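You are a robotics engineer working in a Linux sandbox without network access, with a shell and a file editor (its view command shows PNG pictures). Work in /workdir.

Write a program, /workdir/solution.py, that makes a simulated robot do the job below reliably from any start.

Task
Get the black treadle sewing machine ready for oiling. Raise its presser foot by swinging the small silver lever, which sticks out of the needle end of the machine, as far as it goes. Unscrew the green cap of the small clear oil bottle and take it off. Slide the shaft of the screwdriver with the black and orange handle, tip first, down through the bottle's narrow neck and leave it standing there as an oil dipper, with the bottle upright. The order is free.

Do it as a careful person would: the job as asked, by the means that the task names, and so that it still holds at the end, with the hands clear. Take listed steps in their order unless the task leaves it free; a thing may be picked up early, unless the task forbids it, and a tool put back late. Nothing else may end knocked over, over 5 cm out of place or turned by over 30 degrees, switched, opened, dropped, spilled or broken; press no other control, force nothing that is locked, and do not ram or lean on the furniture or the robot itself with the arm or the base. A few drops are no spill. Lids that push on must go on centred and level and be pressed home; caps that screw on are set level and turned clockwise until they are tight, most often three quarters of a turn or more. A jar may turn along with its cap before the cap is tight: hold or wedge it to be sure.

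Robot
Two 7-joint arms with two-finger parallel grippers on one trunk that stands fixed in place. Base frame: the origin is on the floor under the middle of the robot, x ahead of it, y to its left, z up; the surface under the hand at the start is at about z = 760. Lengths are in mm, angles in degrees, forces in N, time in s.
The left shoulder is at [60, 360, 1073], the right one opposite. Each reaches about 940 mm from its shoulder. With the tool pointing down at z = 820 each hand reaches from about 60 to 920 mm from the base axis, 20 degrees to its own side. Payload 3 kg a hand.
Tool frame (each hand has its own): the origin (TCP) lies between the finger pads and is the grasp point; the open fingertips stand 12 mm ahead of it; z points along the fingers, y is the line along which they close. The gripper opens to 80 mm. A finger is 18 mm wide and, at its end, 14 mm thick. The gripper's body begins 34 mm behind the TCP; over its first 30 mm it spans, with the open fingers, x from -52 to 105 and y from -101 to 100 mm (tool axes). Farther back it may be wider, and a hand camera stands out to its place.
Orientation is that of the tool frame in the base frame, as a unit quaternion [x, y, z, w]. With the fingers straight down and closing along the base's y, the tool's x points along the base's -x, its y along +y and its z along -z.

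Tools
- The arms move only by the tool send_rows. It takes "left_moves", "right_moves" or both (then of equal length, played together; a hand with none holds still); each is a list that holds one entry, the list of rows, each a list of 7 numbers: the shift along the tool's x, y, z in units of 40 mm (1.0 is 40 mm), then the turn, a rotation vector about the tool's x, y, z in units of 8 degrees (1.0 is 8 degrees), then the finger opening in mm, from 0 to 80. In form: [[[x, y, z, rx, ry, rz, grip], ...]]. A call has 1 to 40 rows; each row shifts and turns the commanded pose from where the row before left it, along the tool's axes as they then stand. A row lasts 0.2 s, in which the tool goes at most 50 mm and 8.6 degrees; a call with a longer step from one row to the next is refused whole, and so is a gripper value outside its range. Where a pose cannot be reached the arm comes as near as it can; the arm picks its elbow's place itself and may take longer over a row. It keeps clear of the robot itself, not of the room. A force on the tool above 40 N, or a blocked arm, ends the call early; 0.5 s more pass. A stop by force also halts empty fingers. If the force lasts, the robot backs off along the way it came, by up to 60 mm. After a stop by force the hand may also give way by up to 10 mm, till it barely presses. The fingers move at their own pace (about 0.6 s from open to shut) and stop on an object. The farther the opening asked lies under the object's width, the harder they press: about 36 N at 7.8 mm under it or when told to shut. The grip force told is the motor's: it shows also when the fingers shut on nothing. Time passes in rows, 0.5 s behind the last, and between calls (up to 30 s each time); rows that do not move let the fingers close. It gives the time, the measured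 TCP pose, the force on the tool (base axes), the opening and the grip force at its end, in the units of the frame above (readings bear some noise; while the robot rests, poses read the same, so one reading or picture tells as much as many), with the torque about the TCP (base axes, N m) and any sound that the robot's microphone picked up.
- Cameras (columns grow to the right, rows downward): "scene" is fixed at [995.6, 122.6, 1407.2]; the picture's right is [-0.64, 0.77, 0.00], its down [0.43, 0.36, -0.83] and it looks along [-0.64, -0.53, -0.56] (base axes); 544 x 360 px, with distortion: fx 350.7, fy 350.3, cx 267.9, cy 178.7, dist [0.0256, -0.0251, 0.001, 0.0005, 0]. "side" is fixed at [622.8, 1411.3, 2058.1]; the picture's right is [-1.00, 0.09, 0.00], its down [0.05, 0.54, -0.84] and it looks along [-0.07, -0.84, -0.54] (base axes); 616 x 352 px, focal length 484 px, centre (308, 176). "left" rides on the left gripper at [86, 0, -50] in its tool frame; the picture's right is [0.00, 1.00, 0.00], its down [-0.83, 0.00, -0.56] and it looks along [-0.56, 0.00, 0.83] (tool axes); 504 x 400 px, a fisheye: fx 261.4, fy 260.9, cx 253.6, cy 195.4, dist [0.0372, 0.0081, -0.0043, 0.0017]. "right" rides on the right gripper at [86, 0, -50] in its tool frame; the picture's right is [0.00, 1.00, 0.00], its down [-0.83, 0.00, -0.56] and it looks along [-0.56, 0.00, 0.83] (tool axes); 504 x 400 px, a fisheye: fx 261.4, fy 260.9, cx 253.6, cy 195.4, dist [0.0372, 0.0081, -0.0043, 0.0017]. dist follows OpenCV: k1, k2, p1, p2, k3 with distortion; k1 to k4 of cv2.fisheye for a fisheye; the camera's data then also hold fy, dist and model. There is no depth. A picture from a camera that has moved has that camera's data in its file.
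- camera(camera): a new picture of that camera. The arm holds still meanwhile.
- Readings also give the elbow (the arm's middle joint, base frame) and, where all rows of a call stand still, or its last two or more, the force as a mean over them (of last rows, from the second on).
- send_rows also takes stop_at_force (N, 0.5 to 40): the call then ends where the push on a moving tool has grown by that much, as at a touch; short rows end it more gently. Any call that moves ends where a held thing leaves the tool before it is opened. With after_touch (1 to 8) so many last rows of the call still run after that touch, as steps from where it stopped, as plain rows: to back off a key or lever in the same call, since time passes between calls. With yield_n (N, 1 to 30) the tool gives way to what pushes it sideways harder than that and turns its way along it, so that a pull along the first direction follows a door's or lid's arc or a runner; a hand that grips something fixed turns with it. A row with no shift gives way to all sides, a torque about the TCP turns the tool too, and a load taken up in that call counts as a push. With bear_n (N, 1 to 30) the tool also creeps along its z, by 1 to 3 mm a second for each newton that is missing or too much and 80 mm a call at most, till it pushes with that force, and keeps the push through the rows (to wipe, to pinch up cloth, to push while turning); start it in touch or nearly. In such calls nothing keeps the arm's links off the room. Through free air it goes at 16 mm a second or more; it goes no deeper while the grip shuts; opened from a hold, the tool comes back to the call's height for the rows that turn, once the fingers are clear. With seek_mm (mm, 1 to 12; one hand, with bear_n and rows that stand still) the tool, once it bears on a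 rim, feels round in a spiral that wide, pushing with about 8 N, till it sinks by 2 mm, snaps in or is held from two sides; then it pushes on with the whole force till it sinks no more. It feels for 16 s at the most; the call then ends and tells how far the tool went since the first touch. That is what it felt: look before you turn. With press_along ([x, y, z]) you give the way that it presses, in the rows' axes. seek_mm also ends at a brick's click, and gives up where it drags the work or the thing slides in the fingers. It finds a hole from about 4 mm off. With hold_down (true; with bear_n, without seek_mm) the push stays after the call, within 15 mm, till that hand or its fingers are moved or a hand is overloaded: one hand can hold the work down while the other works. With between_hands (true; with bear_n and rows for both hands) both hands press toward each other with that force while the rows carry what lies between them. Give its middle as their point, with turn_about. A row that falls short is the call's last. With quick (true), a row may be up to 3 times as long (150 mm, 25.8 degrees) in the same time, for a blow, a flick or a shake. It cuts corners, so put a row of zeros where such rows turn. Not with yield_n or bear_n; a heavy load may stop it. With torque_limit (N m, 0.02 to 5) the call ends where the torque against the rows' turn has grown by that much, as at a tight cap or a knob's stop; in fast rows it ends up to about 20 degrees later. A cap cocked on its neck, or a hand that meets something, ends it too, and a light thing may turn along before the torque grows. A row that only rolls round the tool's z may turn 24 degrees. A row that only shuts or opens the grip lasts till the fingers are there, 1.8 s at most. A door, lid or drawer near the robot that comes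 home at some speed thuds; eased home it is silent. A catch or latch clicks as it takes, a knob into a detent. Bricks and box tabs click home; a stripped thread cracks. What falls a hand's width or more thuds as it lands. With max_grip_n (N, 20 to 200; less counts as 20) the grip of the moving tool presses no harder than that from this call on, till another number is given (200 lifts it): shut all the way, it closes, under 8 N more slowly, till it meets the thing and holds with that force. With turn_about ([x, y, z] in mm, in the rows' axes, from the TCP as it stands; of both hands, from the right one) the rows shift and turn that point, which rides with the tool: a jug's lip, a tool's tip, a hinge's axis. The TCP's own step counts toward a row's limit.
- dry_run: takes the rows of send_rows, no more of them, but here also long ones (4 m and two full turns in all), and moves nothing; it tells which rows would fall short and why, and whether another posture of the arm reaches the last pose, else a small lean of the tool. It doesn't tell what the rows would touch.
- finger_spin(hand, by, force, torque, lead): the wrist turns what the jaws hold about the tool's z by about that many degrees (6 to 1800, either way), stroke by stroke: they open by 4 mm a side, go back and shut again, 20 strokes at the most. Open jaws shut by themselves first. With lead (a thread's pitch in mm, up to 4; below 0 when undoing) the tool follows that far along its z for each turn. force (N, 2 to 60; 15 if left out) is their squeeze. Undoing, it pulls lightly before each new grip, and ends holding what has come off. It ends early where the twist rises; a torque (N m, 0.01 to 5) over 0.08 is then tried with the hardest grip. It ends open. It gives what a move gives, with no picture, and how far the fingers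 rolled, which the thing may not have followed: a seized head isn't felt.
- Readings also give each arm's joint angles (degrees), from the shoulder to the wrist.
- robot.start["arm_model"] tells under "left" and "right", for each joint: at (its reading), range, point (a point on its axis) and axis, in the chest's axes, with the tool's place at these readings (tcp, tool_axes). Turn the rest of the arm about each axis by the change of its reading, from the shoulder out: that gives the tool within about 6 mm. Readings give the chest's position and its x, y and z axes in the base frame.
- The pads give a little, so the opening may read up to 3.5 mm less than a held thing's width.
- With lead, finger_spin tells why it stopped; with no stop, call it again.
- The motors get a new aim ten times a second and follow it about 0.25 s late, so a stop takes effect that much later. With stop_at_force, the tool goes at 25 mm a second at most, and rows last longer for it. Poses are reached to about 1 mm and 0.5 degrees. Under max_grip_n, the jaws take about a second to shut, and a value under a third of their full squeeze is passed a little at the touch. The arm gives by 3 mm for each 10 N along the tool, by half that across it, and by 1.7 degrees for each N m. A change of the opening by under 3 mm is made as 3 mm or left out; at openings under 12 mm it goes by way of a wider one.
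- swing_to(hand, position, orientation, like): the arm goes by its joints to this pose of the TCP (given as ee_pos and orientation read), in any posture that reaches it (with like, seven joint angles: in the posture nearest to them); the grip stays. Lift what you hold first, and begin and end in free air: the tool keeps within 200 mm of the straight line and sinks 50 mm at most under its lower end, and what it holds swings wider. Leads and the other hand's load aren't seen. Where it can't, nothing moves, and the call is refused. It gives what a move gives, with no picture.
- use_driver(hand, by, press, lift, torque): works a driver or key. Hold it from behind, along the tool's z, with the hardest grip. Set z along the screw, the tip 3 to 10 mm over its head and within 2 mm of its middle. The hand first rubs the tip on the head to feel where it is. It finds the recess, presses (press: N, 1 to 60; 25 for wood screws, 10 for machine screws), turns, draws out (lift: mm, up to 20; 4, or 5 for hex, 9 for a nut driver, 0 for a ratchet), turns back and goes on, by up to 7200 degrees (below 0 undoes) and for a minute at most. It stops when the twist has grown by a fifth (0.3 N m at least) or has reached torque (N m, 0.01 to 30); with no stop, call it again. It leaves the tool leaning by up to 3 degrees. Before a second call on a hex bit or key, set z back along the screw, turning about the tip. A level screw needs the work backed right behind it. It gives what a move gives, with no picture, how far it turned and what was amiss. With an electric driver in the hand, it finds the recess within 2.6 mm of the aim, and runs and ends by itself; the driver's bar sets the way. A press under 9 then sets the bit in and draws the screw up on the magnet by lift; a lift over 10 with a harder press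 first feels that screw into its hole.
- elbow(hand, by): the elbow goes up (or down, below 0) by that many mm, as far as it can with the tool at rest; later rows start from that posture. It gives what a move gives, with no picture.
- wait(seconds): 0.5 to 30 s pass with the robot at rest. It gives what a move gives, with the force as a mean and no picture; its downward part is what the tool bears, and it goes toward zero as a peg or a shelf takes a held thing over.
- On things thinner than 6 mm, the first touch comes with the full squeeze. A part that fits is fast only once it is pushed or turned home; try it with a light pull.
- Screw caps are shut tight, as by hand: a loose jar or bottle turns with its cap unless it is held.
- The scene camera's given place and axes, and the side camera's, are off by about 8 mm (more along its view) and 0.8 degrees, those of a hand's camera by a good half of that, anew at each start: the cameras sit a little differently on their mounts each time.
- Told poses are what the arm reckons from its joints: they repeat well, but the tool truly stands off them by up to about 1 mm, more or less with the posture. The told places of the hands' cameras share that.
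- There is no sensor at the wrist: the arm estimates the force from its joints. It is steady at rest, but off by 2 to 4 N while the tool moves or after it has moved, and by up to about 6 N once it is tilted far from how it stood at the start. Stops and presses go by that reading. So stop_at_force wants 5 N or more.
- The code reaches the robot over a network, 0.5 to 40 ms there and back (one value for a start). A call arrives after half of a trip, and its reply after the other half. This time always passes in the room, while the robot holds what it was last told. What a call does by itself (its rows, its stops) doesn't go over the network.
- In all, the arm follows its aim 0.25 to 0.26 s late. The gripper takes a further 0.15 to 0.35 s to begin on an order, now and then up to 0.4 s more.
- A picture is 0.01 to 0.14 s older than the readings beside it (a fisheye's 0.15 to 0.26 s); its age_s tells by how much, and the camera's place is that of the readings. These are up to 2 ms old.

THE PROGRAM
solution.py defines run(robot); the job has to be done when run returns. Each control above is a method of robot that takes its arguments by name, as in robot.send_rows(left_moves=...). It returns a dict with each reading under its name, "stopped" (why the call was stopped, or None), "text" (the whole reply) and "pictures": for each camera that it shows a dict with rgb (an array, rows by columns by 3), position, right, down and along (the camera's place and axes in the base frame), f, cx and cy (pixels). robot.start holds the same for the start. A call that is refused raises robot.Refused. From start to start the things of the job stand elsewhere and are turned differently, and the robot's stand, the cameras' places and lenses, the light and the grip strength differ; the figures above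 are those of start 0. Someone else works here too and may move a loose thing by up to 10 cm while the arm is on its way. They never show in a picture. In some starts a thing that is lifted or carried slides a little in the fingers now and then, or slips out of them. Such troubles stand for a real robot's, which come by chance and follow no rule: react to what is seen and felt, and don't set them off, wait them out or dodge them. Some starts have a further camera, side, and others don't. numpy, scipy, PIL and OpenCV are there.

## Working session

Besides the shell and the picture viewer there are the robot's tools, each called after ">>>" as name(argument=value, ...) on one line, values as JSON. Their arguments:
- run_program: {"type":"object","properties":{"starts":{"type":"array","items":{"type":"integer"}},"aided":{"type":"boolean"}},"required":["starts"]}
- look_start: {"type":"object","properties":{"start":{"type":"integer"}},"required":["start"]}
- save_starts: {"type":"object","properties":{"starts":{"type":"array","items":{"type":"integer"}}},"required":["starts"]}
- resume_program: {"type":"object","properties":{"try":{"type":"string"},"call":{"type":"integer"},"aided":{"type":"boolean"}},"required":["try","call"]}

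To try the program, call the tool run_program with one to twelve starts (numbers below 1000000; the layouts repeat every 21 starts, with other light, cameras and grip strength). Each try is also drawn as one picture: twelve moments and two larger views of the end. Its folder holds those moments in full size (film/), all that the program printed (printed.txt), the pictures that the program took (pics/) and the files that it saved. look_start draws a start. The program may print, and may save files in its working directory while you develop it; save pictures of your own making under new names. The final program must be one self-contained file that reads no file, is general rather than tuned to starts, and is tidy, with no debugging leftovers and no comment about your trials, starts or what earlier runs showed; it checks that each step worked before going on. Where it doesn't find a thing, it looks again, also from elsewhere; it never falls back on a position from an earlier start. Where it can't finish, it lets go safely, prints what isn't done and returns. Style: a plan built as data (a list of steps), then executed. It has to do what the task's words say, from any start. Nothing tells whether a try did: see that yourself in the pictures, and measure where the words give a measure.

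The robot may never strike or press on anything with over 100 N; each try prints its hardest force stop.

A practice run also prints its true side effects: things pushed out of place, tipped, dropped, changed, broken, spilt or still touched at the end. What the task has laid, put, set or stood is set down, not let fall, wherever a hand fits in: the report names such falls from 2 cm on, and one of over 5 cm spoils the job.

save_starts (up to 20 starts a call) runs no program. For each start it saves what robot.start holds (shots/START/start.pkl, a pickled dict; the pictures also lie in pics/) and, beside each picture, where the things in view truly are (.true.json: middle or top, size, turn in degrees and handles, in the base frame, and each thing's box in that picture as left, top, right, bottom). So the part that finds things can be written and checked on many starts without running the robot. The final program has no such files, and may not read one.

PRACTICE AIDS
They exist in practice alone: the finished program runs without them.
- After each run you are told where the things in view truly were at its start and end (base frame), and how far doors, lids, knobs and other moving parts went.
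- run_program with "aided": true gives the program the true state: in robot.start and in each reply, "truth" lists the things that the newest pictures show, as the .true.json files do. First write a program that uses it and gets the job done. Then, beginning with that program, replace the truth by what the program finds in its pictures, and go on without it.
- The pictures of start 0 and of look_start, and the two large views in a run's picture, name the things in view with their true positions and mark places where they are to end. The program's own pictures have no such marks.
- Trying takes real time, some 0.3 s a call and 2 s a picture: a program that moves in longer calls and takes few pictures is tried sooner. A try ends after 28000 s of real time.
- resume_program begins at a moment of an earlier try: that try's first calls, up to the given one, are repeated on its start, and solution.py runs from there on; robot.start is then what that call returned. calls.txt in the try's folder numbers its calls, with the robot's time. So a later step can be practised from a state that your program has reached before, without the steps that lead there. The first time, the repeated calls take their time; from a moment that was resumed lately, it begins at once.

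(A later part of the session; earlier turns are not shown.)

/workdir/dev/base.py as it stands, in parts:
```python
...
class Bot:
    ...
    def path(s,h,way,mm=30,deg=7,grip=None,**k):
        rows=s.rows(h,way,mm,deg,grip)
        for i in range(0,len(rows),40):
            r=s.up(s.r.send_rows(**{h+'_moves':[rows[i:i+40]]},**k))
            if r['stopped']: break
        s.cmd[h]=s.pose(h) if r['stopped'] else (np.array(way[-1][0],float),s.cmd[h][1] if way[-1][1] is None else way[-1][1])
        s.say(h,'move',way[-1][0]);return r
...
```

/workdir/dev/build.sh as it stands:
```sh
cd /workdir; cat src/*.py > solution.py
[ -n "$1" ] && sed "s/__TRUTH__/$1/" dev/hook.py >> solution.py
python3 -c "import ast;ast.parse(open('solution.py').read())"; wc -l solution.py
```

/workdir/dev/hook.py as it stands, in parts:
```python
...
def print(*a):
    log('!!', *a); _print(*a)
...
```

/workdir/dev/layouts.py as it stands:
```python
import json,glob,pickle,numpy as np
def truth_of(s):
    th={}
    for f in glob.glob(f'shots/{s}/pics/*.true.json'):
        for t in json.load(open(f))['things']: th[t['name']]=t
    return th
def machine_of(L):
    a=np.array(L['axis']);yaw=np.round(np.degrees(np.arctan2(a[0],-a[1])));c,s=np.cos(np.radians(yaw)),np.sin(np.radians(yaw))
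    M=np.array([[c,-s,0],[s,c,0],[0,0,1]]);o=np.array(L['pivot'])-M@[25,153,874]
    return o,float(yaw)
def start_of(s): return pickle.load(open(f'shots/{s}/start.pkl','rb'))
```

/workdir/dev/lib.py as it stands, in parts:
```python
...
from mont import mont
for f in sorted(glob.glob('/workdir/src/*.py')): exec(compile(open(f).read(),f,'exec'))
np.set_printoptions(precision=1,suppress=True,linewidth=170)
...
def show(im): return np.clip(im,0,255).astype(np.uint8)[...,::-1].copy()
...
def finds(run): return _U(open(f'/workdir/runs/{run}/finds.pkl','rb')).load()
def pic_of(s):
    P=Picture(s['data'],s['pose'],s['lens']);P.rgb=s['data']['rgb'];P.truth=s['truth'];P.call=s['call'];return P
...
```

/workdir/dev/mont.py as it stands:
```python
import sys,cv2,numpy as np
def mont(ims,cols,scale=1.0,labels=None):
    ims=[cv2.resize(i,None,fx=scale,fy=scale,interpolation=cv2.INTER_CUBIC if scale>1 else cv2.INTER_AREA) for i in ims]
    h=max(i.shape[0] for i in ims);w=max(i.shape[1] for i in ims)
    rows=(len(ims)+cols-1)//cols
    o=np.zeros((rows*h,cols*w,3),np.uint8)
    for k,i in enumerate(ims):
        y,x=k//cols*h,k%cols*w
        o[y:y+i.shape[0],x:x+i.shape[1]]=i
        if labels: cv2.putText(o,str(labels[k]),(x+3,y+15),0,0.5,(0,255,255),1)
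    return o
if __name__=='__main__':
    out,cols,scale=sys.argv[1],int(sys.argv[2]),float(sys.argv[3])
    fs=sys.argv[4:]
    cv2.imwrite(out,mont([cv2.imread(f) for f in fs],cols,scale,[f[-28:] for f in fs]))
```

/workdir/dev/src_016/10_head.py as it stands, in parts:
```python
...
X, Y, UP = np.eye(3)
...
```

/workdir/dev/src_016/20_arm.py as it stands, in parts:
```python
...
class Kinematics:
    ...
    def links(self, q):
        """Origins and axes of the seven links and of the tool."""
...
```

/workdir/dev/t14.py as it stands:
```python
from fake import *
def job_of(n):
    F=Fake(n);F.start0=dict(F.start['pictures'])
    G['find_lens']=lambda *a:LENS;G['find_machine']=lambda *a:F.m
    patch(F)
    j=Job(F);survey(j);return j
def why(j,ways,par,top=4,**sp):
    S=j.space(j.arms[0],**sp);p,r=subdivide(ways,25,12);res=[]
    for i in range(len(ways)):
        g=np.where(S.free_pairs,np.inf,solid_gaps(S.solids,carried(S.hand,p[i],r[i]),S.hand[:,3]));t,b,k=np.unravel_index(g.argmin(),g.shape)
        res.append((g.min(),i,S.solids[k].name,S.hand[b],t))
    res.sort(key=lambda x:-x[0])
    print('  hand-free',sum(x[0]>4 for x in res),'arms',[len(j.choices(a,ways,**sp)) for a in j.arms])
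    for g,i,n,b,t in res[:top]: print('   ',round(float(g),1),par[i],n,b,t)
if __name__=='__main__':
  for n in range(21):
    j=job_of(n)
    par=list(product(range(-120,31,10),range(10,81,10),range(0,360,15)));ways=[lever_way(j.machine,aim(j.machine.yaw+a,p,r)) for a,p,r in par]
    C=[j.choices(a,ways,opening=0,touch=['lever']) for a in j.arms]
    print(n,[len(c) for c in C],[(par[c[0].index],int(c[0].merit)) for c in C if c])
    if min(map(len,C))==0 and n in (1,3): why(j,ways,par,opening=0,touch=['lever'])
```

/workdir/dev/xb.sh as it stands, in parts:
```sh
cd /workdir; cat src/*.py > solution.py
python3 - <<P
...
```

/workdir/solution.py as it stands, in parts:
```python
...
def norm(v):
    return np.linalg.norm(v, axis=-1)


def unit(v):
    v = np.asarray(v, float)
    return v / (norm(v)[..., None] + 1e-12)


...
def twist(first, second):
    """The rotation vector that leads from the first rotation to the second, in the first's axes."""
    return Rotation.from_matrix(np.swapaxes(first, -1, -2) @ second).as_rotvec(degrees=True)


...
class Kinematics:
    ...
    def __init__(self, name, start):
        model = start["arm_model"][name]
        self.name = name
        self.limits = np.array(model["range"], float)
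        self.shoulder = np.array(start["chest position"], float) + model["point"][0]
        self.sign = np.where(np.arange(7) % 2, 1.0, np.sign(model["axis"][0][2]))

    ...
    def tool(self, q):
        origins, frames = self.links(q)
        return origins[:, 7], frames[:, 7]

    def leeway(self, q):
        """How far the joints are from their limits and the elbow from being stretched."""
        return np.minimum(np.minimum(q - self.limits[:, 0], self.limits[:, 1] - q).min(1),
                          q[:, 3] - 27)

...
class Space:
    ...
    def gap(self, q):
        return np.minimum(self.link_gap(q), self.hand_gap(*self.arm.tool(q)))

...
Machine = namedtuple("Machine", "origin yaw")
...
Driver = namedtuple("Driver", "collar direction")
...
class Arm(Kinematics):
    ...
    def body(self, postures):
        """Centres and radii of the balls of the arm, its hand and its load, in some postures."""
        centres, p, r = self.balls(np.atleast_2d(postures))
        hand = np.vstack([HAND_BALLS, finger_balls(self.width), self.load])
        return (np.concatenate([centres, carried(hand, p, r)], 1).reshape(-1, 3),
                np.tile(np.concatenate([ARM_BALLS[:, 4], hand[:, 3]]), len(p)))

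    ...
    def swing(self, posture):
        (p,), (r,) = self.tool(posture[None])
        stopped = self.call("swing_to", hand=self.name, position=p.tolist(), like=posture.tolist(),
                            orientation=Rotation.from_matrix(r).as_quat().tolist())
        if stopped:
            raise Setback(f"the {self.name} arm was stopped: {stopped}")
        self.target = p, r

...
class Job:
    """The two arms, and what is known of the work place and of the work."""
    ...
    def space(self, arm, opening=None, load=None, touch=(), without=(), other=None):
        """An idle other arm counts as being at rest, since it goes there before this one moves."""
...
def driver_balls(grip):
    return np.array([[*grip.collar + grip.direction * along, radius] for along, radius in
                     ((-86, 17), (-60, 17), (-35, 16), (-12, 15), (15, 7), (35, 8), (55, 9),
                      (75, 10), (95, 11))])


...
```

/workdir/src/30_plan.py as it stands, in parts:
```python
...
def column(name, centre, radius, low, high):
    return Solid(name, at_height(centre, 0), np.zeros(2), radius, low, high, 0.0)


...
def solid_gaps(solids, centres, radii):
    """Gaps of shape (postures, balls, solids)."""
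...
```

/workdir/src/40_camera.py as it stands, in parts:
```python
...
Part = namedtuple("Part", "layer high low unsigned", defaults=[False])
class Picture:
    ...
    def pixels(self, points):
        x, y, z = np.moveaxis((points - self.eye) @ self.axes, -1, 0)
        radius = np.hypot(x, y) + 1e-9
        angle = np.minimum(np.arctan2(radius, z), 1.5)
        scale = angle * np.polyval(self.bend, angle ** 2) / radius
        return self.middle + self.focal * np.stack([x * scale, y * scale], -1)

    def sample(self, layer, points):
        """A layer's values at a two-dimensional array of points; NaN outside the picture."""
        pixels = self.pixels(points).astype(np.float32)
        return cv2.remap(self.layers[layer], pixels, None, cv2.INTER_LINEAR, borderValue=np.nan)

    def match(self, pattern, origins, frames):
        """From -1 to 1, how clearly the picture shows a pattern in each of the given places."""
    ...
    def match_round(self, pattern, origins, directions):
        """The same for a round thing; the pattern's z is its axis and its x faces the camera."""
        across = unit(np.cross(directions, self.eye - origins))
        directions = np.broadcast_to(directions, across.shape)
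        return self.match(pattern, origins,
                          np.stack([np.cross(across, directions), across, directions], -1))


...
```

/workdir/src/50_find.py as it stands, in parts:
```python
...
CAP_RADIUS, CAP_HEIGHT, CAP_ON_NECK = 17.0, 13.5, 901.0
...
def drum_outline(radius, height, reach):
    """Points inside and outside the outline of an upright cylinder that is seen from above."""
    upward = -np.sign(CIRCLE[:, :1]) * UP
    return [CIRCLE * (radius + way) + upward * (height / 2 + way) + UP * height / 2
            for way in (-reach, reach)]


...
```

```bash
cd /workdir && cut -c1-170 runs/017_start15/log.txt | tail -32; echo; cut -c1-170 runs/017_start19/log.txt | grep -v ' swing ' | head -90
```

```text
17 37.9 R230 r swing   [501.4  11.5 880.7] w 79.9 F [-3.2 -0.6  1.2] dq 2  
19 38.9 R237 r camer   [501.8  10.8 880.5] w 79.9 F [-2.9 -0.7  1.4]   
   > find_cap 4 ('err', array([ 2.2, -2.3,  0. ]))
20 40.3 R244 r send_ 4  [537.6 -17.8 830.8] w 79.9 F [-4.  -1.4  1.3]   
22 41.3 R252 r camer   [537.4 -17.8 831. ] w 79.9 F [-4.  -1.5  1.3]   
   > find_oil 5 ('err', array([ 2.1, -1.2,  0. ]))
23 44.5 R266 r send_ 13 9 [584.2 -58.4 820.7] w 79.9 F [-3.  -0.5  0.8]   
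24 46.6 R277 r send_ 2  [584.2 -58.4 820.7] w 50.0 F [-2.9 -0.5  0.8]   
== unscrew the cap
   travel the cap 0 best 0
!! unscrew the cap: no arm has a free way to the cap
== unscrew the cap
   travel the cap 0 best 0
!! unscrew the cap: no arm has a free way to the cap
== unscrew the cap
   travel the cap 0 best 0
!! unscrew the cap: no arm has a free way to the cap
== unscrew the cap
   travel the cap 0 best 0
!! unscrew the cap: no arm has a free way to the cap
== unscrew the cap
   travel the cap 0 best 0
!! unscrew the cap: no arm has a free way to the cap
== let go of the bottle
25 48.1 R286 r send_ 2  [584.2 -58.4 820.7] w 79.9 F [-3.1 -0.6  0.9]   
26 50.6 R299 r send_ 10  [504.2   9.7 880.5] w 79.9 F [-1.7 -2.1  0.3]   
== clear the hands
27 52.5 R308 r swing   [ 538.6 -135.4 1036.9] w 79.9 F [-0.9 -0.1  4.4] dq 1  
28 53.6 R314 r swing   [ 522.1 -219.6 1065.4] w 79.9 F [-0.6 -0.8  1.9] dq 8  
29 55.5 R323 r swing   [ 492.6 -477.6 1144.2] w 79.9 F [ 1.2 -0.4  0.6] dq 1  
30 57.0 R330 r swing   [ 339.3 -659.8 1220.6] w 79.9 F [-1.9 -0.8 -1.8] dq 0  
!! Not done: hold the bottle; unscrew the cap; look into the neck; pick up the screwdriver; stand the screwdriver in the bottle

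      truth L [815.0, -148.0, 885.0] yaw None tilt None 0.0 
      truth B [673.0, -13.0, 835.0] yaw -122.0 tilt 0  
      truth D [600.0, 0.0, 775.0] yaw -90.0 tilt 0  [[600.0, 56.0, 775.0]]
      truth C [673.0, -13.0, 908.0] yaw -122.0 tilt 0  
== find the sewing machine
2 1.1 R9 l camer   [ 611.5  254.9 1204. ] w 79.9 F [0. 0. 0.]   
4 2.6 R19 r camer   [ 602.6 -286.2 1169.2] w 79.9 F [-0.1 -0.2 -0.2]   
   > find_machine 0 ('err', array([0.4, 0.8]), 0.4)
   > find_cap 1 ('err', array([-0. , -0.4,  0. ]))
   > find_lying_driver 2 ('err', array([-0.4, -1.2, -0.9]), 'tip', array([-0.6, -1.2, -0.9]))
== raise the presser foot
   travel a good view 206 best 78
10 13.5 R82 r camer   [ 699.6 -204.2  905.7] w 79.9 F [ 0.7  0.5 -0.7]   
   > find_machine 3 ('err', array([2., 1.]), 0.1)
   travel the lever 104 best 57
14 24.8 R151 r send_ 3  [ 780.5 -186.9  929.6] w 79.9 F [ 1.8  1.5 -0.8]   
15 28.2 R173 r send_ 14  [ 778.4 -188.4  870. ] w 79.9 F [ 1.2  0.7 -1.1]   heard: click
      truth L [823.0, -148.0, 847.0] yaw None tilt None 50.0 
      truth treadle machine presser foot [845.0, -185.0, 787.0] yaw None tilt None 11.5 
16 31.0 R192 r send_ 16 12 [ 782.4 -188.5  862.9] w 79.4 F [-3.1 -0.1  2.3]  stopped in row 11 (right hand): the force on the tool changed by as much as was asked; the 
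17 33.5 R208 r send_ 10  [ 748.6 -172.8  934.2] w 79.9 F [ 2.5  0.1 -1.2]   
== hold the bottle
   travel the bottle 4 best 62
25 44.8 R282 r camer   [ 637.4 -111.6  878.5] w 79.9 F [ 0.5  3.8 -1.6]   
   > find_cap 4 ('err', array([2.8, 1.6, 0. ]))
26 46.1 R290 r send_ 4  [654.6 -69.3 828. ] w 79.9 F [ 0.   2.8 -2.1]   
28 47.1 R297 r camer   [654.5 -69.5 828. ] w 79.9 F [ 0.1  2.5 -2.4]   
   > find_oil 5 None
   > find_cap 6 ('err', array([0.6, 0.5, 0. ]))
!! hold the bottle: the bottle did not seem to be where it was
== hold the bottle
   travel the bottle 4 best 74
29 49.2 R308 r send_ 5  [ 640.  -110.3  878.7] w 79.9 F [-0.4  3.2 -1.8]   
32 51.3 R322 r camer   [ 637.5 -111.2  880.6] w 79.9 F [-0.8  3.  -1.3]   
   > find_cap 7 ('err', array([0.1, 1.7, 0. ]))
33 52.8 R330 r send_ 4  [652.  -69.6 830.3] w 79.9 F [ 0.5  3.1 -2.1]   
35 53.8 R337 r camer   [652.  -69.6 830.4] w 79.9 F [ 0.5  3.  -2. ]   
   > find_oil 8 ('err', array([2.1, 3.5, 0. ]))
36 57.0 R352 r send_ 13 9 [673.1 -11.  821. ] w 79.9 F [ 0.6  4.2 -2. ]   
37 59.0 R365 r send_ 2  [673.2 -11.1 820.9] w 50.6 F [ 0.7  4.3 -1.7]   
== unscrew the cap
   travel the cap 5 best 56
40 65.5 R413 l send_ 2  [673.2 -11.7 990.9] w 49.9 F [0.8 1.7 0.9]   
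42 66.5 R423 l camer   [673.2 -11.7 990.9] w 49.9 F [0.9 1.6 0.8]   
   > find_cap 9 None
!! unscrew the cap: the cap is not to be seen on the bottle
== see where the cap is
   travel a good view 112 best 82
45 68.8 R442 l camer   [ 725.    79.1 1014.7] w 49.9 F [ 0.8  0.9 -0.3]   
   > find_cap 10 ('err', array([2.8, 4.8, 0. ]))
== unscrew the cap
   travel the cap 5 best 67
48 71.0 R459 l camer   [672.9 -11.2 991.6] w 49.9 F [ 0.5  1.6 -0.4]   
   > find_cap 11 None
!! unscrew the cap: the cap is not to be seen on the bottle
== see where the cap is
   travel a good view 112 best 82
51 73.2 R476 l camer   [ 725.1   78.7 1014.7] w 49.9 F [ 1.6  0.  -0.7]   
   > find_cap 12 ('err', array([2. , 4.8, 0. ]))
== unscrew the cap
   travel the cap 3 best 67
54 75.3 R493 l camer   [673.1 -11.5 991. ] w 49.9 F [1.1 1.6 0.1]   
   > find_cap 13 None
!! unscrew the cap: the cap is not to be seen on the bottle
== let go of the bottle
57 80.5 R526 r send_ 2  [673.  -11.1 820.9] w 79.7 F [ 0.4  2.3 -2.8]   
58 83.0 R538 r send_ 10  [ 637.1 -110.3  880.4] w 79.7 F [ 0.1  2.9 -2.8]   
== look into the neck
   travel a good view 686 best 77
63 88.7 R567 r camer   [676.7 -57.1 957.7] w 79.7 F [-0.8  1.  -2. ]   
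   > find_neck 14 None
   > find_oil 15 ('err', array([14.1, 10.4,  0. ]))
   travel a good view 660 best 83
66 91.5 R584 r camer   [689.1 -48.4 957.9] w 79.7 F [-0.4  1.2 -1.7]   
   > find_neck 16 None
   > find_oil 17 ('err', array([-0.5,  8.6,  0. ]))
   travel a good view 690 best 83
69 94.5 R602 r camer   [675.2 -50.1 957.5] w 79.7 F [ 0.6  1.3 -1.1]   
   > find_neck 18 None
   > find_oil 19 ('err', array([14.9,  4.9,  0. ]))
!! look into the neck: the open neck is not to be seen
== look into the neck
   travel a good view 654 best 83
72 97.3 R621 r camer   [690.  -54.1 958.1] w 79.7 F [-0.7  0.3 -1.4]   
   > find_neck 20 None
   > find_oil 21 ('err', array([ 6.8, -0. ,  0. ]))
   travel a good view 672 best 83
75 100.1 R641 r camer   [682.6 -58.4 957.6] w 79.7 F [-0.7  1.6 -0.1]   
   > find_neck 22 None
   > find_oil 23 ('err', array([10.3,  4. ,  0. ]))
```

```bash
cd /workdir && cat > dev/t42.py <<'E'
from lib import *
fs=finds('017_start19')
ims=[show(fs[k]['pictures'][0]['data']['rgb']) for k in (4,5,9,10,13,14)]
cv2.imwrite('view/a.png',np.vstack([np.hstack(ims[:3]),np.hstack(ims[3:])]))
for k in (4,5,9,10,13):
    P=pic_of(fs[k]['pictures'][0]);c=np.array(P.truth['C']['centre'])-UP*7
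    pat=lambda reach:[Part("green", *drum_outline(CAP_RADIUS, CAP_HEIGHT, reach))]
    px=P.pixels(c+UP*13).astype(int)
    print(k,[round(float(P.match_round(pat(r),c[None],UP)[0]),2) for r in (1.5,3,5)],P.rgb[px[1],px[0]],P.sample('green',c[None,None]+UP*8))
E
python3 dev/t42.py
```

```text
4 [0.9, 0.95, 0.9] [69 99 74] [[0.7]]
5 [0.84, 0.9, 0.92] [107 127 107] [[1.]]
9 [0.45, 0.63, 0.6] [148 175 158] [[0.4]]
10 [0.38, 0.57, 0.62] [176 198 183] [[0.1]]
13 [0.49, 0.63, 0.61] [139 161 146] [[0.4]]
```

View /workdir/view/a.png

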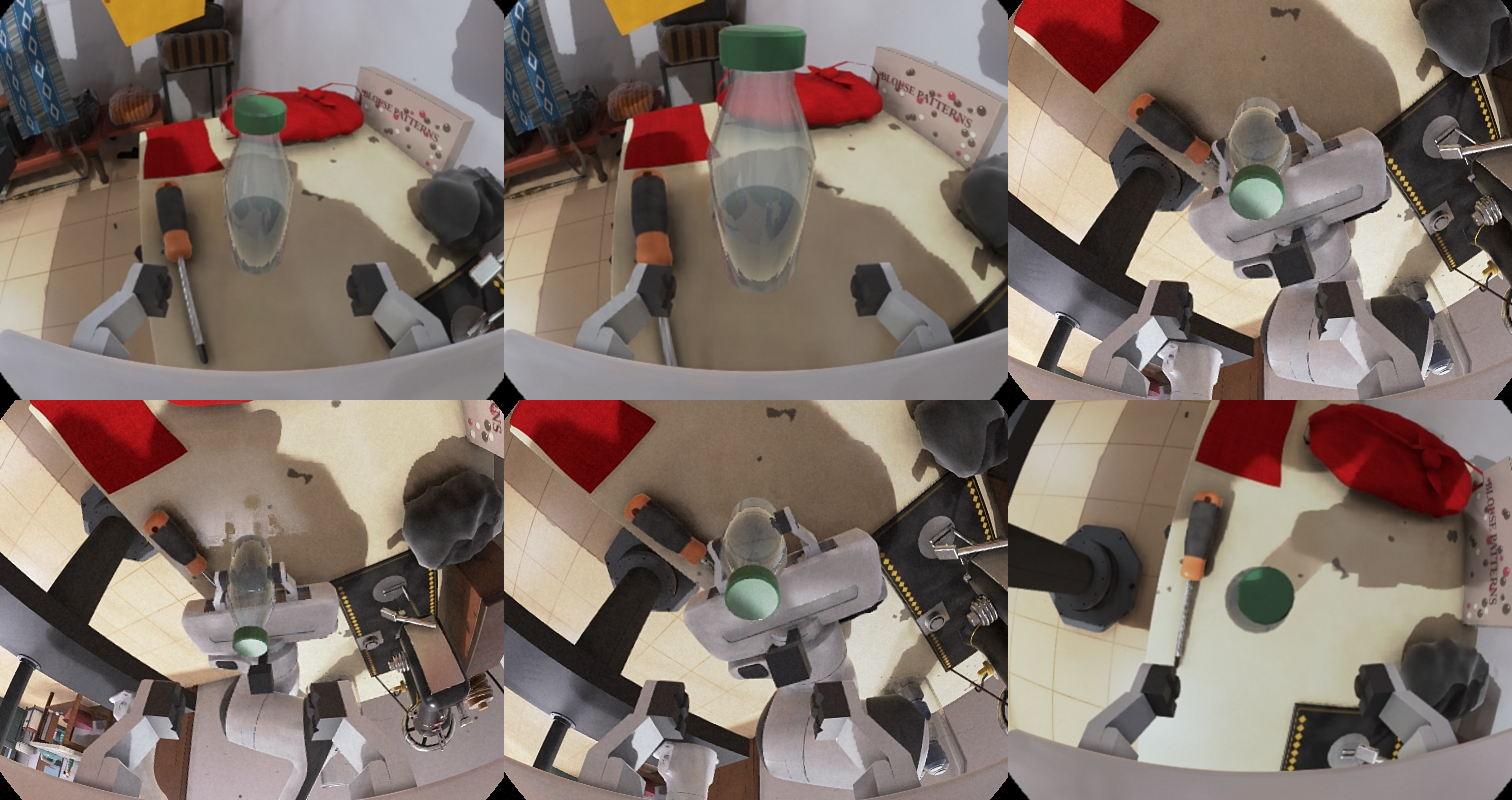

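```bash
cd /workdir && cut -c1-150 runs/017_start12/log.txt | grep -v 'truth D' | sed -n '/== pick up the screwdriver/,$p' | head -60; grep -n -i refus runs/017_start12/calls.txt | head -3 | cut -c1-400; sed -n '120,128p' runs/017_start12/calls.txt | cut -c1-330
```

```text
== pick up the screwdriver
   travel the screwdriver 1 best 25
76 133.2 R925 l swing   [ 602.1  -54.8 1109.5] w 79.5 F [ 1.4  0.1 -0.5] dq 1  
77 135.1 R936 l swing   [ 531.3  248.3 1214.3] w 79.5 F [1.4 0.1 0.7] dq 2  
78 137.1 R945 l swing   [ 340.   380.2 1219.7] w 79.5 F [ 0.5 -0.5  0.7] dq 1  
79 139.8 R957 r swing   [ 498.  -581.  1133.5] w 49.8 F [-1.1  0.2 -0.3] dq 1  
80 141.7 R966 r swing   [ 680.7 -341.2 1008.3] w 49.8 F [0.4 0.9 0. ] dq 0  
81 144.1 R977 r swing   [ 714.5 -301.6  883.3] w 49.8 F [-0.2  0.8  0.4] dq 2  
82 145.4 R983 r send_ 2  [ 714.5 -301.2  883.2] w 79.7 F [0.2 0.8 0.1]   
84 146.4 R990 r camer   [ 714.5 -301.3  883.1] w 79.7 F [0.3 0.6 0. ]   
   > find_lying_driver 11 ('err', array([ 1.2,  0.9, -0.9]), 'tip', array([ 3.9,  0.1, -0.9]))
85 148.0 R998 r send_ 4  [ 711.3 -311.9  809.4] w 55.7 F [0.5 0.3 1.7]   
86 149.9 R1008 r send_ 7 9 [ 709.9 -318.8  775. ] w 55.7 F [-1.6  1.   1. ]   
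87 151.7 R1020 r send_ 2  [ 709.8 -318.8  775. ] w 31.0 F [-1.6  1.   0.9]   
89 152.7 R1029 r camer   [ 709.8 -318.8  775. ] w 31.0 F [-1.5  1.1  0.9]   
   > shows 12 True
90 154.3 R1041 r send_ 5  [ 710.6 -314.3  823.7] w 31.0 F [ 0.3  0.  -1.1]   
== stand the screwdriver in the bottle
   travel the bottle's neck 3 best 53
91 158.7 R1080 r swing   [667.7  -2.7 839.3] w 31.0 F [-0.7  1.1 -1.4] dq 1  
92 160.4 R1096 r swing   [655.5   5.2 836.6] w 31.0 F [-0.5  0.3 -1.3] dq 0  
93 161.8 R1107 r swing   [611.8 -24.3 815.6] w 31.0 F [-0.5 -1.1 -1.5] dq 0  
94 163.3 R1119 r swing   [574.  -55.4 815.9] w 31.0 F [-0.6 -0.1 -1.4] dq 1  
95 165.2 R1135 r swing   [ 533.1 -122.7  843.5] w 31.0 F [ 0.3  0.6 -0.6] dq 0  
96 167.2 R1150 r swing   [ 512.4 -190.9  901.4] w 30.7 F [ 0.9 -0.6 -1.4] dq 1  
97 169.1 R1165 r swing   [ 507.7 -259.4  980.7] w 30.7 F [ 0.1 -0.7 -1.7] dq 1  
98 170.9 R1181 r swing   [ 507.2 -322.4 1076.6] w 30.2 F [ 0.7 -1.5 -1.4] dq 1  
99 171.8 R1188 r swing   [ 514.2 -357.5 1070.5] w 30.2 F [ 0.8 -0.4 -0.2] dq 1  
100 173.5 R1203 l swing   [ 495.7  264.1 1188.8] w 79.5 F [1.8 0.3 0.1] dq 1  
101 175.9 R1221 l swing   [ 512.8  -59.4 1083.4] w 79.5 F [2.  1.5 1.4] dq 4  
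102 175.9 R1221 l swing   [ 512.8  -59.4 1083.4] w 79.5 F [2.  1.5 1.4] dq 26  
!! stand the screwdriver in the bottle: swing_to was refused: it found no way there; nothing moved
== stand the screwdriver in the bottle
   travel the bottle's neck 1 best 85
103 179.0 R1247 l swing   [ 495.8  264.3 1188. ] w 79.5 F [ 2.1 -0.3  1.3] dq 1  
104 180.6 R1262 l swing   [ 340.1  379.6 1219.9] w 79.5 F [0.  0.3 1.8] dq 1  
105 181.5 R1269 r send_ 2  [ 514.5 -357.8 1070.8] w 30.2 F [ 1.1 -1.1 -1.1]   
106 183.3 R1283 l swing   [ 504.   265.6 1180.5] w 79.5 F [0.3 0.  0.7] dq 1  
107 184.9 R1296 l swing   [ 523.1  -65.8 1056.8] w 79.5 F [1.1 1.7 0.7] dq 1  
108 184.9 R1296 l swing   [ 523.1  -65.8 1056.8] w 79.5 F [1.1 1.7 0.7] dq 22  
!! stand the screwdriver in the bottle: swing_to was refused: it found no way there; nothing moved
== stand the screwdriver in the bottle
   travel the bottle's neck 1 best 85
109 187.3 R1314 l swing   [ 504.1  267.6 1180. ] w 79.5 F [ 1.1 -0.4  1. ] dq 1  
110 189.0 R1327 l swing   [ 339.7  380.2 1220.2] w 79.5 F [-0.2  0.9  1.3] dq 1  
111 189.9 R1334 r send_ 2  [ 514.5 -357.8 1070.9] w 30.2 F [ 0.8 -1.3 -0.2]   
112 192.4 R1353 l swing   [ 502.6  288.6 1170.5] w 79.5 F [ 0.8 -1.1  0.8] dq 1  
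113 194.2 R1368 l swing   [ 555.9   -8.1 1036.7] w 79.5 F [1.8 1.8 0.3] dq 0  
114 194.2 R1368 l swing   [ 555.9   -8.1 1036.7] w 79.5 F [1.8 1.8 0.3] dq 25  
!! stand the screwdriver in the bottle: swing_to was refused: it found no way there; nothing moved
== stand the screwdriver in the bottle
   travel the bottle's neck 1 best 85
115 197.3 R1392 l swing   [ 502.3  288.9 1169.9] w 79.5 F [ 1.6  0.  -0.1] dq 1  
116 199.0 R1408 l swing   [ 339.3  379.  1219.7] w 79.5 F [-0.8  1.5  0.9] dq 1  
117 199.9 R1416 r send_ 2  [ 514.5 -357.8 1070.8] w 30.2 F [-0.2 -0.9 -0.4]   
118 202.4 R1436 l swing   [ 510.1  243.2 1171.2] w 79.5 F [1.  0.2 1.3] dq 1  
119 204.9 R1455 l swing   [ 484.4 -116.8 1024.2] w 79.5 F [1.5 1.4 1.1] dq 1  
120 204.9 R1455 l swing   [ 484.4 -116.8 1024.2] w 79.5 F [1.5 1.4 1.1] dq 21  
!! stand the screwdriver in the bottle: swing_to was refused: it found no way there; nothing moved
== stand the screwdriver in the bottle
120 213.1 s swing_to
121 214.9 s swing_to
122 218.0 s swing_to
123 219.6 s swing_to
124 220.6 s send_rows
125 223.2 s swing_to
126 224.9 s swing_to
127 227.5 s swing_to
128 229.2 s swing_to
```

```bash
cd /workdir && cut -c1-150 runs/017_start20/log.txt | grep -v 'truth D' | sed -n '/== stand the screwdriver/,$p' | head -60; grep -h 'w 3[0-9]\.' runs/017_start*/log.txt | grep 'send_ 7' | awk '{for(i=1;i<=NF;i++) if($i=="w") print $(i+1)}' | sort -n | uniq -c
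```

```text
== stand the screwdriver in the bottle
   travel the bottle's neck 5 best 115
87 164.5 R1228 l send_ 23  [ 613.7  188.4 1081.3] w 29.2 F [ 0.5 -1.9 -4.4]   
88 166.9 R1250 r swing   [ 580.5 -454.8 1189.3] w 79.9 F [-0.2 -0.1 -0.5] dq 3  
89 169.4 R1271 r swing   [ 624.5  -53.4 1094.6] w 79.9 F [ 0.5 -0.8 -1.6] dq 1  
90 169.4 R1271 r swing   [ 624.5  -53.4 1094.6] w 79.9 F [ 0.5 -0.8 -1.6] dq 24  
!! stand the screwdriver in the bottle: swing_to was refused: it found no way there; nothing moved
== stand the screwdriver in the bottle
   travel the bottle's neck 6 best 119
91 180.2 R1360 r swing   [ 581.3 -451.2 1195.8] w 79.9 F [ 0.9 -1.1  0.1] dq 6  
92 182.2 R1377 r swing   [ 340.2 -659.7 1219.7] w 79.9 F [1.2 0.8 0.5] dq 2  
93 183.5 R1388 l send_ 4  [ 613.8  187.9 1081.5] w 29.2 F [ 1.5 -1.3 -5.9]   
94 185.4 R1404 r swing   [ 548.7 -376.5 1143.1] w 79.9 F [ 1.1 -1.  -0.8] dq 2  
95 187.9 R1424 r swing   [ 479.5  -11.2 1002.3] w 79.9 F [ 0.1  0.2 -0.8] dq 2  
96 187.9 R1424 r swing   [ 479.5  -11.2 1002.3] w 79.9 F [ 0.1  0.2 -0.8] dq 47  
!! stand the screwdriver in the bottle: swing_to was refused: it found no way there; nothing moved
== stand the screwdriver in the bottle
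   travel the bottle's neck 6 best 118
97 198.8 R1510 r swing   [ 547.1 -378.6 1148.4] w 79.9 F [-0.5 -1.8  0.4] dq 1  
98 200.5 R1526 r swing   [ 339.1 -659.8 1219.9] w 79.9 F [ 1.8 -0.2 -0.1] dq 2  
99 201.4 R1534 l send_ 2  [ 613.9  188.1 1081.8] w 29.2 F [ 0.8 -1.1 -4.3]   
100 203.5 R1552 r swing   [ 605.2 -346.2 1179.6] w 79.9 F [ 1.  -1.5 -1.5] dq 4  
101 206.2 R1574 r swing   [ 483.6  152.5 1034.9] w 79.9 F [1.6 0.5 0. ] dq 1  
102 206.2 R1575 r swing   [ 483.6  152.5 1034.9] w 79.9 F [1.6 0.5 0. ] dq 14  
!! stand the screwdriver in the bottle: swing_to was refused: it found no way there; nothing moved
== stand the screwdriver in the bottle
   travel the bottle's neck 6 best 120
103 216.5 R1661 r swing   [ 604.5 -349.3 1184.2] w 79.9 F [ 1.5 -0.1  0.1] dq 2  
104 218.5 R1678 r swing   [ 339.5 -660.1 1220.3] w 79.9 F [ 1.6  0.6 -0.7] dq 2  
105 219.5 R1685 l send_ 2  [ 614.   188.2 1081.8] w 29.2 F [ 0.6 -1.  -3.8]   
106 222.3 R1707 r swing   [ 607.7 -361.1 1167.4] w 79.9 F [ 0.2 -1.  -1.3] dq 8  
107 225.1 R1728 r swing   [ 490.4  153.7 1038.9] w 79.9 F [ 1.9  0.7 -2. ] dq 1  
108 225.1 R1729 r swing   [ 490.4  153.7 1038.9] w 79.9 F [ 1.9  0.7 -2. ] dq 8  
!! stand the screwdriver in the bottle: swing_to was refused: it found no way there; nothing moved
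== stand the screwdriver in the bottle
   travel the bottle's neck 6 best 120
109 234.6 R1803 r swing   [ 504.8  135.4 1047.1] w 79.9 F [1.8 0.7 0.1] dq 0  
110 237.3 R1824 r swing   [ 605.8 -367.5 1174.2] w 79.9 F [ 1.8 -0.8 -1.4] dq 1  
111 240.0 R1843 r swing   [ 340.4 -660.2 1219.9] w 79.9 F [ 0.2  0.2 -0.4] dq 2  
112 240.9 R1850 l send_ 2  [ 613.9  188.1 1081.8] w 29.2 F [-0.3 -2.4 -4.8]   
113 242.9 R1864 r swing   [ 629.7 -269.6 1201. ] w 79.9 F [ 2.2 -0.7 -1.3] dq 4  
114 242.9 R1864 r swing   [ 629.7 -269.6 1201. ] w 79.9 F [ 2.2 -0.7 -1.3] dq 43  
!! stand the screwdriver in the bottle: swing_to was refused: it found no way there; nothing moved
== stand the screwdriver in the bottle
   travel the bottle's neck 6 best 117
115 253.8 R1949 r swing   [ 341.4 -659.4 1220.4] w 79.9 F [ 1.9  0.2 -0.6] dq 2  
116 254.7 R1956 l send_ 2  [ 613.8  188.  1081.6] w 29.2 F [ 1.2 -0.9 -5. ]   
117 256.6 R1971 r swing   [ 608.4 -345.1 1164.9] w 79.9 F [ 1.1  0.5 -0.1] dq 4  
118 259.2 R1989 r swing   [ 458.   167.7 1006.6] w 79.9 F [ 1.8  0.4 -1.4] dq 2  
120 260.2 R2000 r camer   [ 458.1  167.7 1006.7] w 79.9 F [ 1.8  0.3 -1.3]   
   > find_oil 12 ('err', array([ 4.1, -0.6,  0. ]))
122 261.3 R2010 l camer   [ 613.6  188.1 1082. ] w 29.2 F [ 1.4 -1.9 -4.5]   
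   > slide 13 2.0 [-0.2  4.3  1. ] [-2.3 11.3  7.4]
123 262.1 R2015 l send_ 1  [ 613.6  188.1 1082. ] w 29.2 F [ 1.5 -2.  -4.6]   
124 263.1 R2022 l send_ 2  [ 613.9  188.  1069.9] w 29.2 F [ 1.2 -1.5 -3.5]   
125 265.2 R2037 l send_ 8 7 [ 614.   187.9 1054.6] w 29.2 F [ 1.2 -2.1 -3.4]   
126 269.1 R2064 l send_ 17 8 [614.3 187.3 969.7] w 29.2 F [ 1.4 -1.  -3. ]   
127 271.9 R2085 l send_ 15 7 [614.6 187.4 958.2] w 29.2 F [ 2.6 -2.4 -2.2]  stopped in row 11 (left hand): the force on the tool changed by as much as
129 272.9 R2095 r camer   [ 458.   167.8 1006.8] w 79.9 F [ 1.9  0.2 -1.3]   
   > find_oil 14 ('err', array([ 5.1, -0.1,  0. ]))
      3 32.0
      1 32.1
      1 32.2
      1 32.4
      1 32.5
      1 32.6
      2 33.0
```

```bash
cd /workdir && grep -h -B3 -A2 'refused' runs/016_start0/log.txt | cut -c1-150; ls dev; python3 - <<'E'
import sys;sys.path.insert(0,'dev')
from lib import *
for r in ('017_start12','017_start20'):
    for k,f in enumerate(finds(r)):
        if f['name'] in('find_machine','find_neck'): print(r,k,f['name'],f['found'])
        if f['name']=='shows': print(f['args'])
E
```

```text
   > find_raised_driver 10 ('err', array([1.5, 3. , 0.3]), 'tip', array([5.3, 6.3, 0.2]))
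== clear the hands
101 178.5 R2046 l swing   [ 316.1 -324.9  946.1] w 80.2 F [0.4 2.9 0. ] dq 30  
!! clear the hands: swing_to was refused: it found no way there; nothing moved
== clear the hands
102 181.8 R2068 l swing   [ 314.  -310.   952.5] w 80.2 F [1.7 2.1 1.1] dq 1  
103 181.8 R2069 l swing   [ 314.  -310.   952.5] w 80.2 F [1.7 2.1 1.1] dq 46  
!! clear the hands: swing_to was refused: it found no way there; nothing moved
== clear the hands
104 183.9 R2088 l swing   [ 347.5 -151.4  943.9] w 80.2 F [0.  0.8 2. ] dq 0  
base.py
build.sh
ctl.pkl
e30.py
e31.py
e32.py
e33.py
e34.py
e35.py
e36.py
fake.py
fing.npy
fk.sh
hook.py
kin0.py
layouts.py
lens.pkl
lens2left.pkl
lens2right.pkl
lib.py
mkset.py
mont.py
set.pkl
src_016
sub.py
t1.py
t10.py
t11.py
t12.py
t13.py
t14.py
t15.py
t16.py
t17.py
t18.py
t19.py
t2.py
t20.py
t21.py
t22.py
t3.py
t30.py
t30.sh
t31.py
t32.py
t4.py
t40.py
t41.py
t42.py
t5.py
t6.py
t7.py
t8.py
t9.py
tab.py
v1.py
v2.py
v3.py
v4.py
v5.py
v6.py
v7.py
v8.py
v9.py
x1.py
x2.py
x3.py
xb.sh
xhead.py
017_start12 0 find_machine (array([ 586.3, -522.5,    0. ]), np.float64(-45.0))
017_start12 3 find_machine (array([ 588.5, -524.3,    0. ]), np.float64(-44.550000000000004))
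017_start12 10 find_neck [ 513.  -359.5  910. ]
[(array([38.7, -0. , -1.8]), array([ 1. ,  0. , -0.1]))]
017_start20 0 find_machine (array([834.4,  93.6,   0. ]), np.float64(-0.1500000000000002))
017_start20 3 find_machine (array([835.5,  94.1,   0. ]), np.float64(0.34999999999999987))
017_start20 7 find_neck [613.9 186.3 910. ]
[(array([48. , -0. , 13.7]), array([ 1. , -0. ,  0.2]))]
```

```bash
cd /workdir && python3 - <<'E'
import sys,glob;sys.path.insert(0,'dev')
from layouts import *
src=''.join(open(f).read() for f in sorted(glob.glob('src/*.py')))
st=start_of(20)
probe='''
MODEL=%r
def run(robot):
    robot.start.setdefault('arm_model',MODEL); robot.start.setdefault('chest position',%r)
    np.set_printoptions(precision=0,suppress=True,linewidth=200)
    job=Job(robot); L,R=job.arms
    job.machine=Machine(np.array([835.5,94.1,0]),0.35); job.bottle=np.array([613.9,186.3,760]); job.driver=None
    job.grip=Driver(np.array([48,0,13.7]),unit([1,0,.2])); L.holds='screwdriver'; L.load=driver_balls(job.grip); L.opening=0
    S=job.space(R); q0=R.posture; rng=np.random.default_rng(1)
    print(L.posture,q0)
    def parts(q):
        c,rad=R.body(q); oc,orad=L.body(L.posture); oc,orad=oc[:len(rad)],orad[:len(rad)]
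        D=norm(c[:,None]-oc)-rad[:,None]-orad; i,j=np.unravel_index(D.argmin(),D.shape); return D.min(),i,j
    Q=q0+rng.uniform(-45,45,(6000,7)); Q=Q[R.leeway(Q)>12]; Q=Q[S.gap(Q)>15]
    C=[]
    for q in Q:
        g,i,j=parts(q)
        if g<130 and S.gap(np.linspace(q0,q,16)).min()>15: C.append((g,i,j,q))
    C.sort(key=lambda c:c[0]); print(len(C),'start',parts(q0))
    ok=0; last=-9
    for g,i,j,q in C:
        if g-last<1.5: continue
        last=g
        (p,),(r,)=R.tool(q[None])
        try:
            R.swing(q); res='OK'; ok+=1; R.swing(q0)
        except Setback as e: res='refused'
        txt=''
        if res!='OK':
            P,Rr=R.tool(np.linspace(R.posture,q,16))
            rows=np.column_stack([np.einsum("nji,nj->ni", Rr[:-1], np.diff(P, axis=0)) / 40,twist(Rr[:-1], Rr[1:]) / 8, np.full(len(P) - 1, 80)])
            txt=robot.dry_run(right_moves=[rows.tolist()])['text'][:160].replace('\\n',' ')
        print(round(g),i,j,p,res,txt)
        if ok>=14: break
'''%(st['arm_model'],list(st['chest position']))
open('solution.py','w').write(src+probe)
E
python3 -c "import ast;ast.parse(open('/workdir/solution.py').read())"
```

```text
(no output)
```

>>> resume_program(try="017_start20", call=89)

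```text
start 20: the program ran to its end; ended at 221 s after 48 calls; force stops 0; side effects: screwdriver is still touched; picture: runs/018_start20/film.png
truly, at the start (base frame, mm): treadle machine foot lever middle [815.0, 252.0, 885.0], turned to 0.0 degrees (shut 0.0, open 50.0); hair oil bottle middle [615.0, 189.0, 835.0], turned 166.0 degrees; cross screwdriver middle [706.0, 401.0, 775.0], turned 141.0 degrees; thread cop middle [609.0, -68.0, 921.0], turned -90.0 degrees; thread cop middle [654.0, -46.0, 921.0], turned -90.0 degrees; thread cop middle [651.0, -96.0, 921.0], turned -90.0 degrees; thread cop middle [610.0, -63.0, 876.0], turned -90.0 degrees; thread cop middle [658.0, -48.0, 876.0], turned -90.0 degrees; thread cop middle [647.0, -97.0, 876.0], turned -90.0 degrees; tall plastic jar middle [638.0, -70.0, 887.0], turned -90.0 degrees; thread cop middle [611.0, -59.0, 831.0], turned -90.0 degrees; hair oil cap middle [615.0, 189.0, 908.0], turned 166.0 degrees; thread cop middle [661.0, -52.0, 831.0], turned -90.0 degrees; thread cop middle [642.0, -98.0, 831.0], turned -90.0 degrees; thread cop middle [613.0, -55.0, 786.0], turned -90.0 degrees; treadle machine hand wheel middle [845.0, -101.0, 919.0], turned to 0.0 degrees (shut 0.0, open 360.0)
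truly, at the end (base frame, mm): treadle machine foot lever middle [823.0, 252.0, 847.0], turned to 50.0 degrees (shut 0.0, open 50.0); hair oil bottle middle [615.0, 188.0, 835.0], turned 166.0 degrees; cross screwdriver middle [618.0, 188.0, 1033.0], turned -10.0 degrees; thread cop middle [609.0, -68.0, 921.0], turned -90.0 degrees; thread cop middle [654.0, -46.0, 921.0], turned -90.0 degrees; thread cop middle [651.0, -96.0, 921.0], turned -90.0 degrees; thread cop middle [610.0, -63.0, 876.0], turned -90.0 degrees; thread cop middle [658.0, -48.0, 876.0], turned -90.0 degrees; thread cop middle [647.0, -97.0, 876.0], turned -90.0 degrees; tall plastic jar middle [638.0, -70.0, 887.0], turned -90.0 degrees; thread cop middle [611.0, -59.0, 831.0], turned -90.0 degrees; thread cop middle [661.0, -52.0, 831.0], turned -90.0 degrees; thread cop middle [642.0, -98.0, 831.0], turned -90.0 degrees; treadle machine hand wheel middle [845.0, -101.0, 919.0], turned to 0.0 degrees (shut 0.0, open 360.0); treadle machine needle bar middle [830.0, 215.0, 881.0], slid to 0.0 (shut 0.0, open 28.0); thread cop middle [613.0, -55.0, 786.0], turned -90.0 degrees
truly, parts that move: treadle machine foot lever turns from 0 (shut) to 50 (open) degrees: 0 at the start, 0 to 50 on the way, 50 at the end; treadle machine hand wheel turns from 0 (shut) to 360 (open) degrees: 0 at the start, 0 to 0 on the way, 0 at the end; treadle machine needle bar slides from 0 (shut) to 28 (open) mm: 0 at the start, 0 to 0 on the way, 0 at the end; treadle machine presser foot slides from 0 (shut) to 12 (open) mm: 0 at the start, 0 to 11.5 on the way, 11.5 at the end; treadle machine stitch dial turns from 0 (shut) to 140 (open) degrees: 0 at the start, 0 to 0 on the way, 0 at the end
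6.  83.  45.]
288 start (np.float64(81.90872136003003), np.int64(33), np.int64(39))
16 39 19 [ 491.  246. 1095.] OK 
20 38 25 [ 484.  209. 1002.] OK 
25 31 0 [ 270.  364. 1110.] refused right hand would fall short: row 13, 14, 15 (row 13: the arm would meet the other arm; short by 12.0 mm and 1.0 degrees; no clear posture reaches the last pose 
27 37 0 [ 148.  350. 1121.] refused right hand would fall short: row 9, 10, 11, 12, 13, 14, 15 (row 9: the arm would meet the other arm; short by 25.0 mm and 4.0 degrees; no clear posture reaches 
28 16 0 [264. 219. 967.] refused right hand would fall short: row 13, 14, 15 (row 13: the arm would meet the other arm; short by 19.0 mm and 2.0 degrees; no clear posture reaches the last pose 
30 24 39 [ 593.   88. 1083.] OK 
31 31 39 [ 631.   48. 1116.] OK 
33 31 39 [ 589.   63. 1069.] OK 
35 17 0 [ 256.  316. 1004.] refused right hand would fall short: row 13, 14, 15 (row 13: the arm would meet the other arm; short by 36.0 mm and 3.0 degrees; no clear posture reaches the last pose 
38 16 0 [ 390.  263. 1018.] refused right hand would fall short: row 13, 14, 15 (row 13: the arm would meet the other arm; short by 10.0 mm and 1.0 degrees; no clear posture reaches the last pose 
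40 26 39 [ 608.  118. 1211.] OK 
42 16 27 [ 553.   28. 1207.] OK 
46 42 25 [ 474.  208. 1098.] OK 
48 42 0 [ 148.  419. 1236.] OK 
51 16 0 [191. 151. 905.] refused right hand would fall short: row 12, 13, 14, 15 (row 12: the arm would meet the other arm; short by 35.0 mm and 4.0 degrees; no clear posture reaches the last p
53 42 25 [ 530.  173. 1164.] OK 
55 33 39 [ 577.   68. 1246.] OK 
57 16 0 [205. 201. 924.] refused right hand would fall short: row 11, 12, 13, 14, 15 (row 11: the arm would meet the other arm; short by 28.0 mm and 2.0 degrees; no clear posture reaches the la
58 33 0 [234. 278. 971.] refused right hand would fall short: row 14, 15 (row 14: the arm would meet the other arm; short by 20.0 mm and 2.0 degrees; no clear posture reaches the last pose from
61 42 25 [ 488.  215. 1184.] OK 
62 32 0 [  93.  292. 1030.] refused right hand would fall short: row 10, 11, 12, 13, 14, 15 (row 10: the arm would meet the other arm; short by 8.0 mm and 1.0 degrees; no clear posture reaches the
65 16 37 [ 647.  -84. 1122.] OK 
67 16 0 [122. 273. 820.] refused right hand would fall short: row 10, 11, 12, 13, 14, 15 (row 10: the arm would meet the other arm; short by 46.0 mm and 5.0 degrees; no clear posture reaches th
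68 16 37 [ 735.  -63. 1201.] OK
```

```bash
cd /workdir && sh dev/build.sh False; head -3 runs/018_start20/printed.txt | cut -c1-200; cat > dev/t43.py <<'E'
from t14 import *
import re
T=open('runs/018_start20/printed.txt').read().split('\n')
nums=[float(x) for x in re.findall(r'-?\d+\.',T[0])];qL,qR=np.array(nums[:7]),np.array(nums[7:14])
j=job_of(20);L,R=j.arms;print(L.shoulder,R.shoulder)
rng=np.random.default_rng(1);Q=qR+rng.uniform(-45,45,(6000,7));P,_=R.tool(Q)
for l in T[2:]:
    m=re.match(r'(\d+) (\d+) (\d+) \[(.*?)\] (\w+)',l)
    if not m: continue
    p=np.array([float(x) for x in m[4].split()]);k=norm(P-p).argmin()
    c,rad=R.body(Q[k]);tr=[column("trunk", L.shoulder, 85, 745, 1000),column("trunk", L.shoulder, 135, 1000, 1140)]
    g=solid_gaps(tr,c[None],rad)[0];i=g.min(1).argmin()
    up=L.links(qL[None]);o,f=up[0][0],up[1][0];rel=(c-o[1])@f[1];d=np.hypot(rel[:,0],rel[:,1])
    seg=norm(rel-np.outer(np.clip(rel[:,2],0,316),UP))-rad
    print(m[1],m[5],round(norm(P[k]-p)),'trunk',g.min(0),'ball',i,c[i]-L.shoulder,'upper arm axis',round(seg.min()),rel[seg.argmin()])
E
python3 dev/t43.py
```

```text
1823 solution.py
[-68.  69.  87. 113.   8.  60. -94.] [ 59.  24. -19.  92. -46.  83.  45.]
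288 start (np.float64(81.90872136003003), np.int64(33), np.int64(39))
16 39 19 [ 491.  246. 1095.] OK 
[  60.1  360.1 1072.9] [  60.1 -359.9 1072.9]
16 OK 8 trunk [229.  128.1] ball 12 [ 225.5 -222.1   91.7] upper arm axis 274 [-129.1 -292.3  -80.5]
20 OK 8 trunk [246.5 143.3] ball 12 [ 262.4 -200.2  102.8] upper arm axis 291 [-127.3 -318.3  -44.7]
25 refused 9 trunk [ 77.3 -61.7] ball 31 [95.4 18.1 37.4] upper arm axis 51 [-16.1 -81.7  62.4]
27 refused 7 trunk [ 30.2 -96.1] ball 33 [-41.9 -51.7  -1. ] upper arm axis 8 [-30.8 -14.9 -20.9]
28 refused 6 trunk [  4.7 -61.3] ball 17 [117.  -25.3  40.2] upper arm axis 59 [-53.5 -92.9  59.5]
30 OK 7 trunk [362.1 252.7] ball 12 [ 350.5 -241.6  167.7] upper arm axis 403 [-189.8 -415.5  -26.4]
31 OK 7 trunk [319.7 235.4] ball 12 [ 336.4 -259.6   84.8] upper arm axis 378 [-120.2 -409.1  -76.7]
33 OK 6 trunk [317.9 211.2] ball 11 [ 306.7 -227.8  138.7] upper arm axis 360 [-164.1 -369.7  -40.2]
35 refused 8 trunk [ -4.1 -85.9] ball 33 [ 75.8  13.7 -11.7] upper arm axis 42 [ 25.6 -65.2  34.2]
38 refused 6 trunk [ 41.4 -70.2] ball 12 [ 99.  -67.4  17.1] upper arm axis 66 [ -25.  -117.   -17.6]
40 OK 8 trunk [303.  187.9] ball 16 [ 302.9 -186.3  150.6] upper arm axis 338 [-161.8 -350.6   -1.4]
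42 OK 4 trunk [256.2 165.4] ball 9 [ 221.5 -258.9  111.2] upper arm axis 311 [-117.9 -322.9  -80.3]
46 OK 7 trunk [166.   30.5] ball 16 [185.3 -84.3 105.3] upper arm axis 179 [-101.4 -203.4   29.5]
48 OK 7 trunk [212.2  72.2] ball 35 [ 41.2 -44.7 161.3] upper arm axis 110 [-120.5   -5.8  138.4]
51 refused 5 trunk [-29.  -98.6] ball 15 [ 63.7 -58.3 -11. ] upper arm axis 24 [ 33.8 -63.8  -2.2]
53 OK 8 trunk [345.3 210.7] ball 12 [ 273.6 -204.   234.6] upper arm axis 359 [-250.1 -330.1    3.2]
55 OK 6 trunk [267.4 182.8] ball 13 [ 324.3 -178.4  114. ] upper arm axis 328 [ -82.2 -371.7  -37.8]
57 refused 6 trunk [ -30.3 -104.7] ball 17 [ 25.8 -58.4 -14.2] upper arm axis -8 [-25.7 -15.6 -26.4]
58 refused 6 trunk [  1.4 -51.6] ball 31 [115.4  -1.5 -53.3] upper arm axis 84 [  32.2 -107.1   50.4]
61 OK 6 trunk [223.3  87.8] ball 12 [ 189.3 -164.7  150.5] upper arm axis 238 [-169.8 -237.2  -22.4]
62 refused 7 trunk [  9.6 -90.8] ball 24 [-56.7 -35.9  -1.4] upper arm axis 21 [ -5.  -36.5  -6.4]
65 OK 6 trunk [385.3 295.5] ball 10 [ 334.3 -326.3  127.1] upper arm axis 442 [-182.2 -432.2 -120. ]
67 refused 6 trunk [-85.5 -89.9] ball 14 [ -11.7 -100.4  -38.5] upper arm axis 8 [ 29.9  32.5 -35.2]
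68 OK 7 trunk [443.3 334.4] ball 3 [ 119.  -488.3  204.4] upper arm axis 485 [-337.1 -293.2 -307.8]
```

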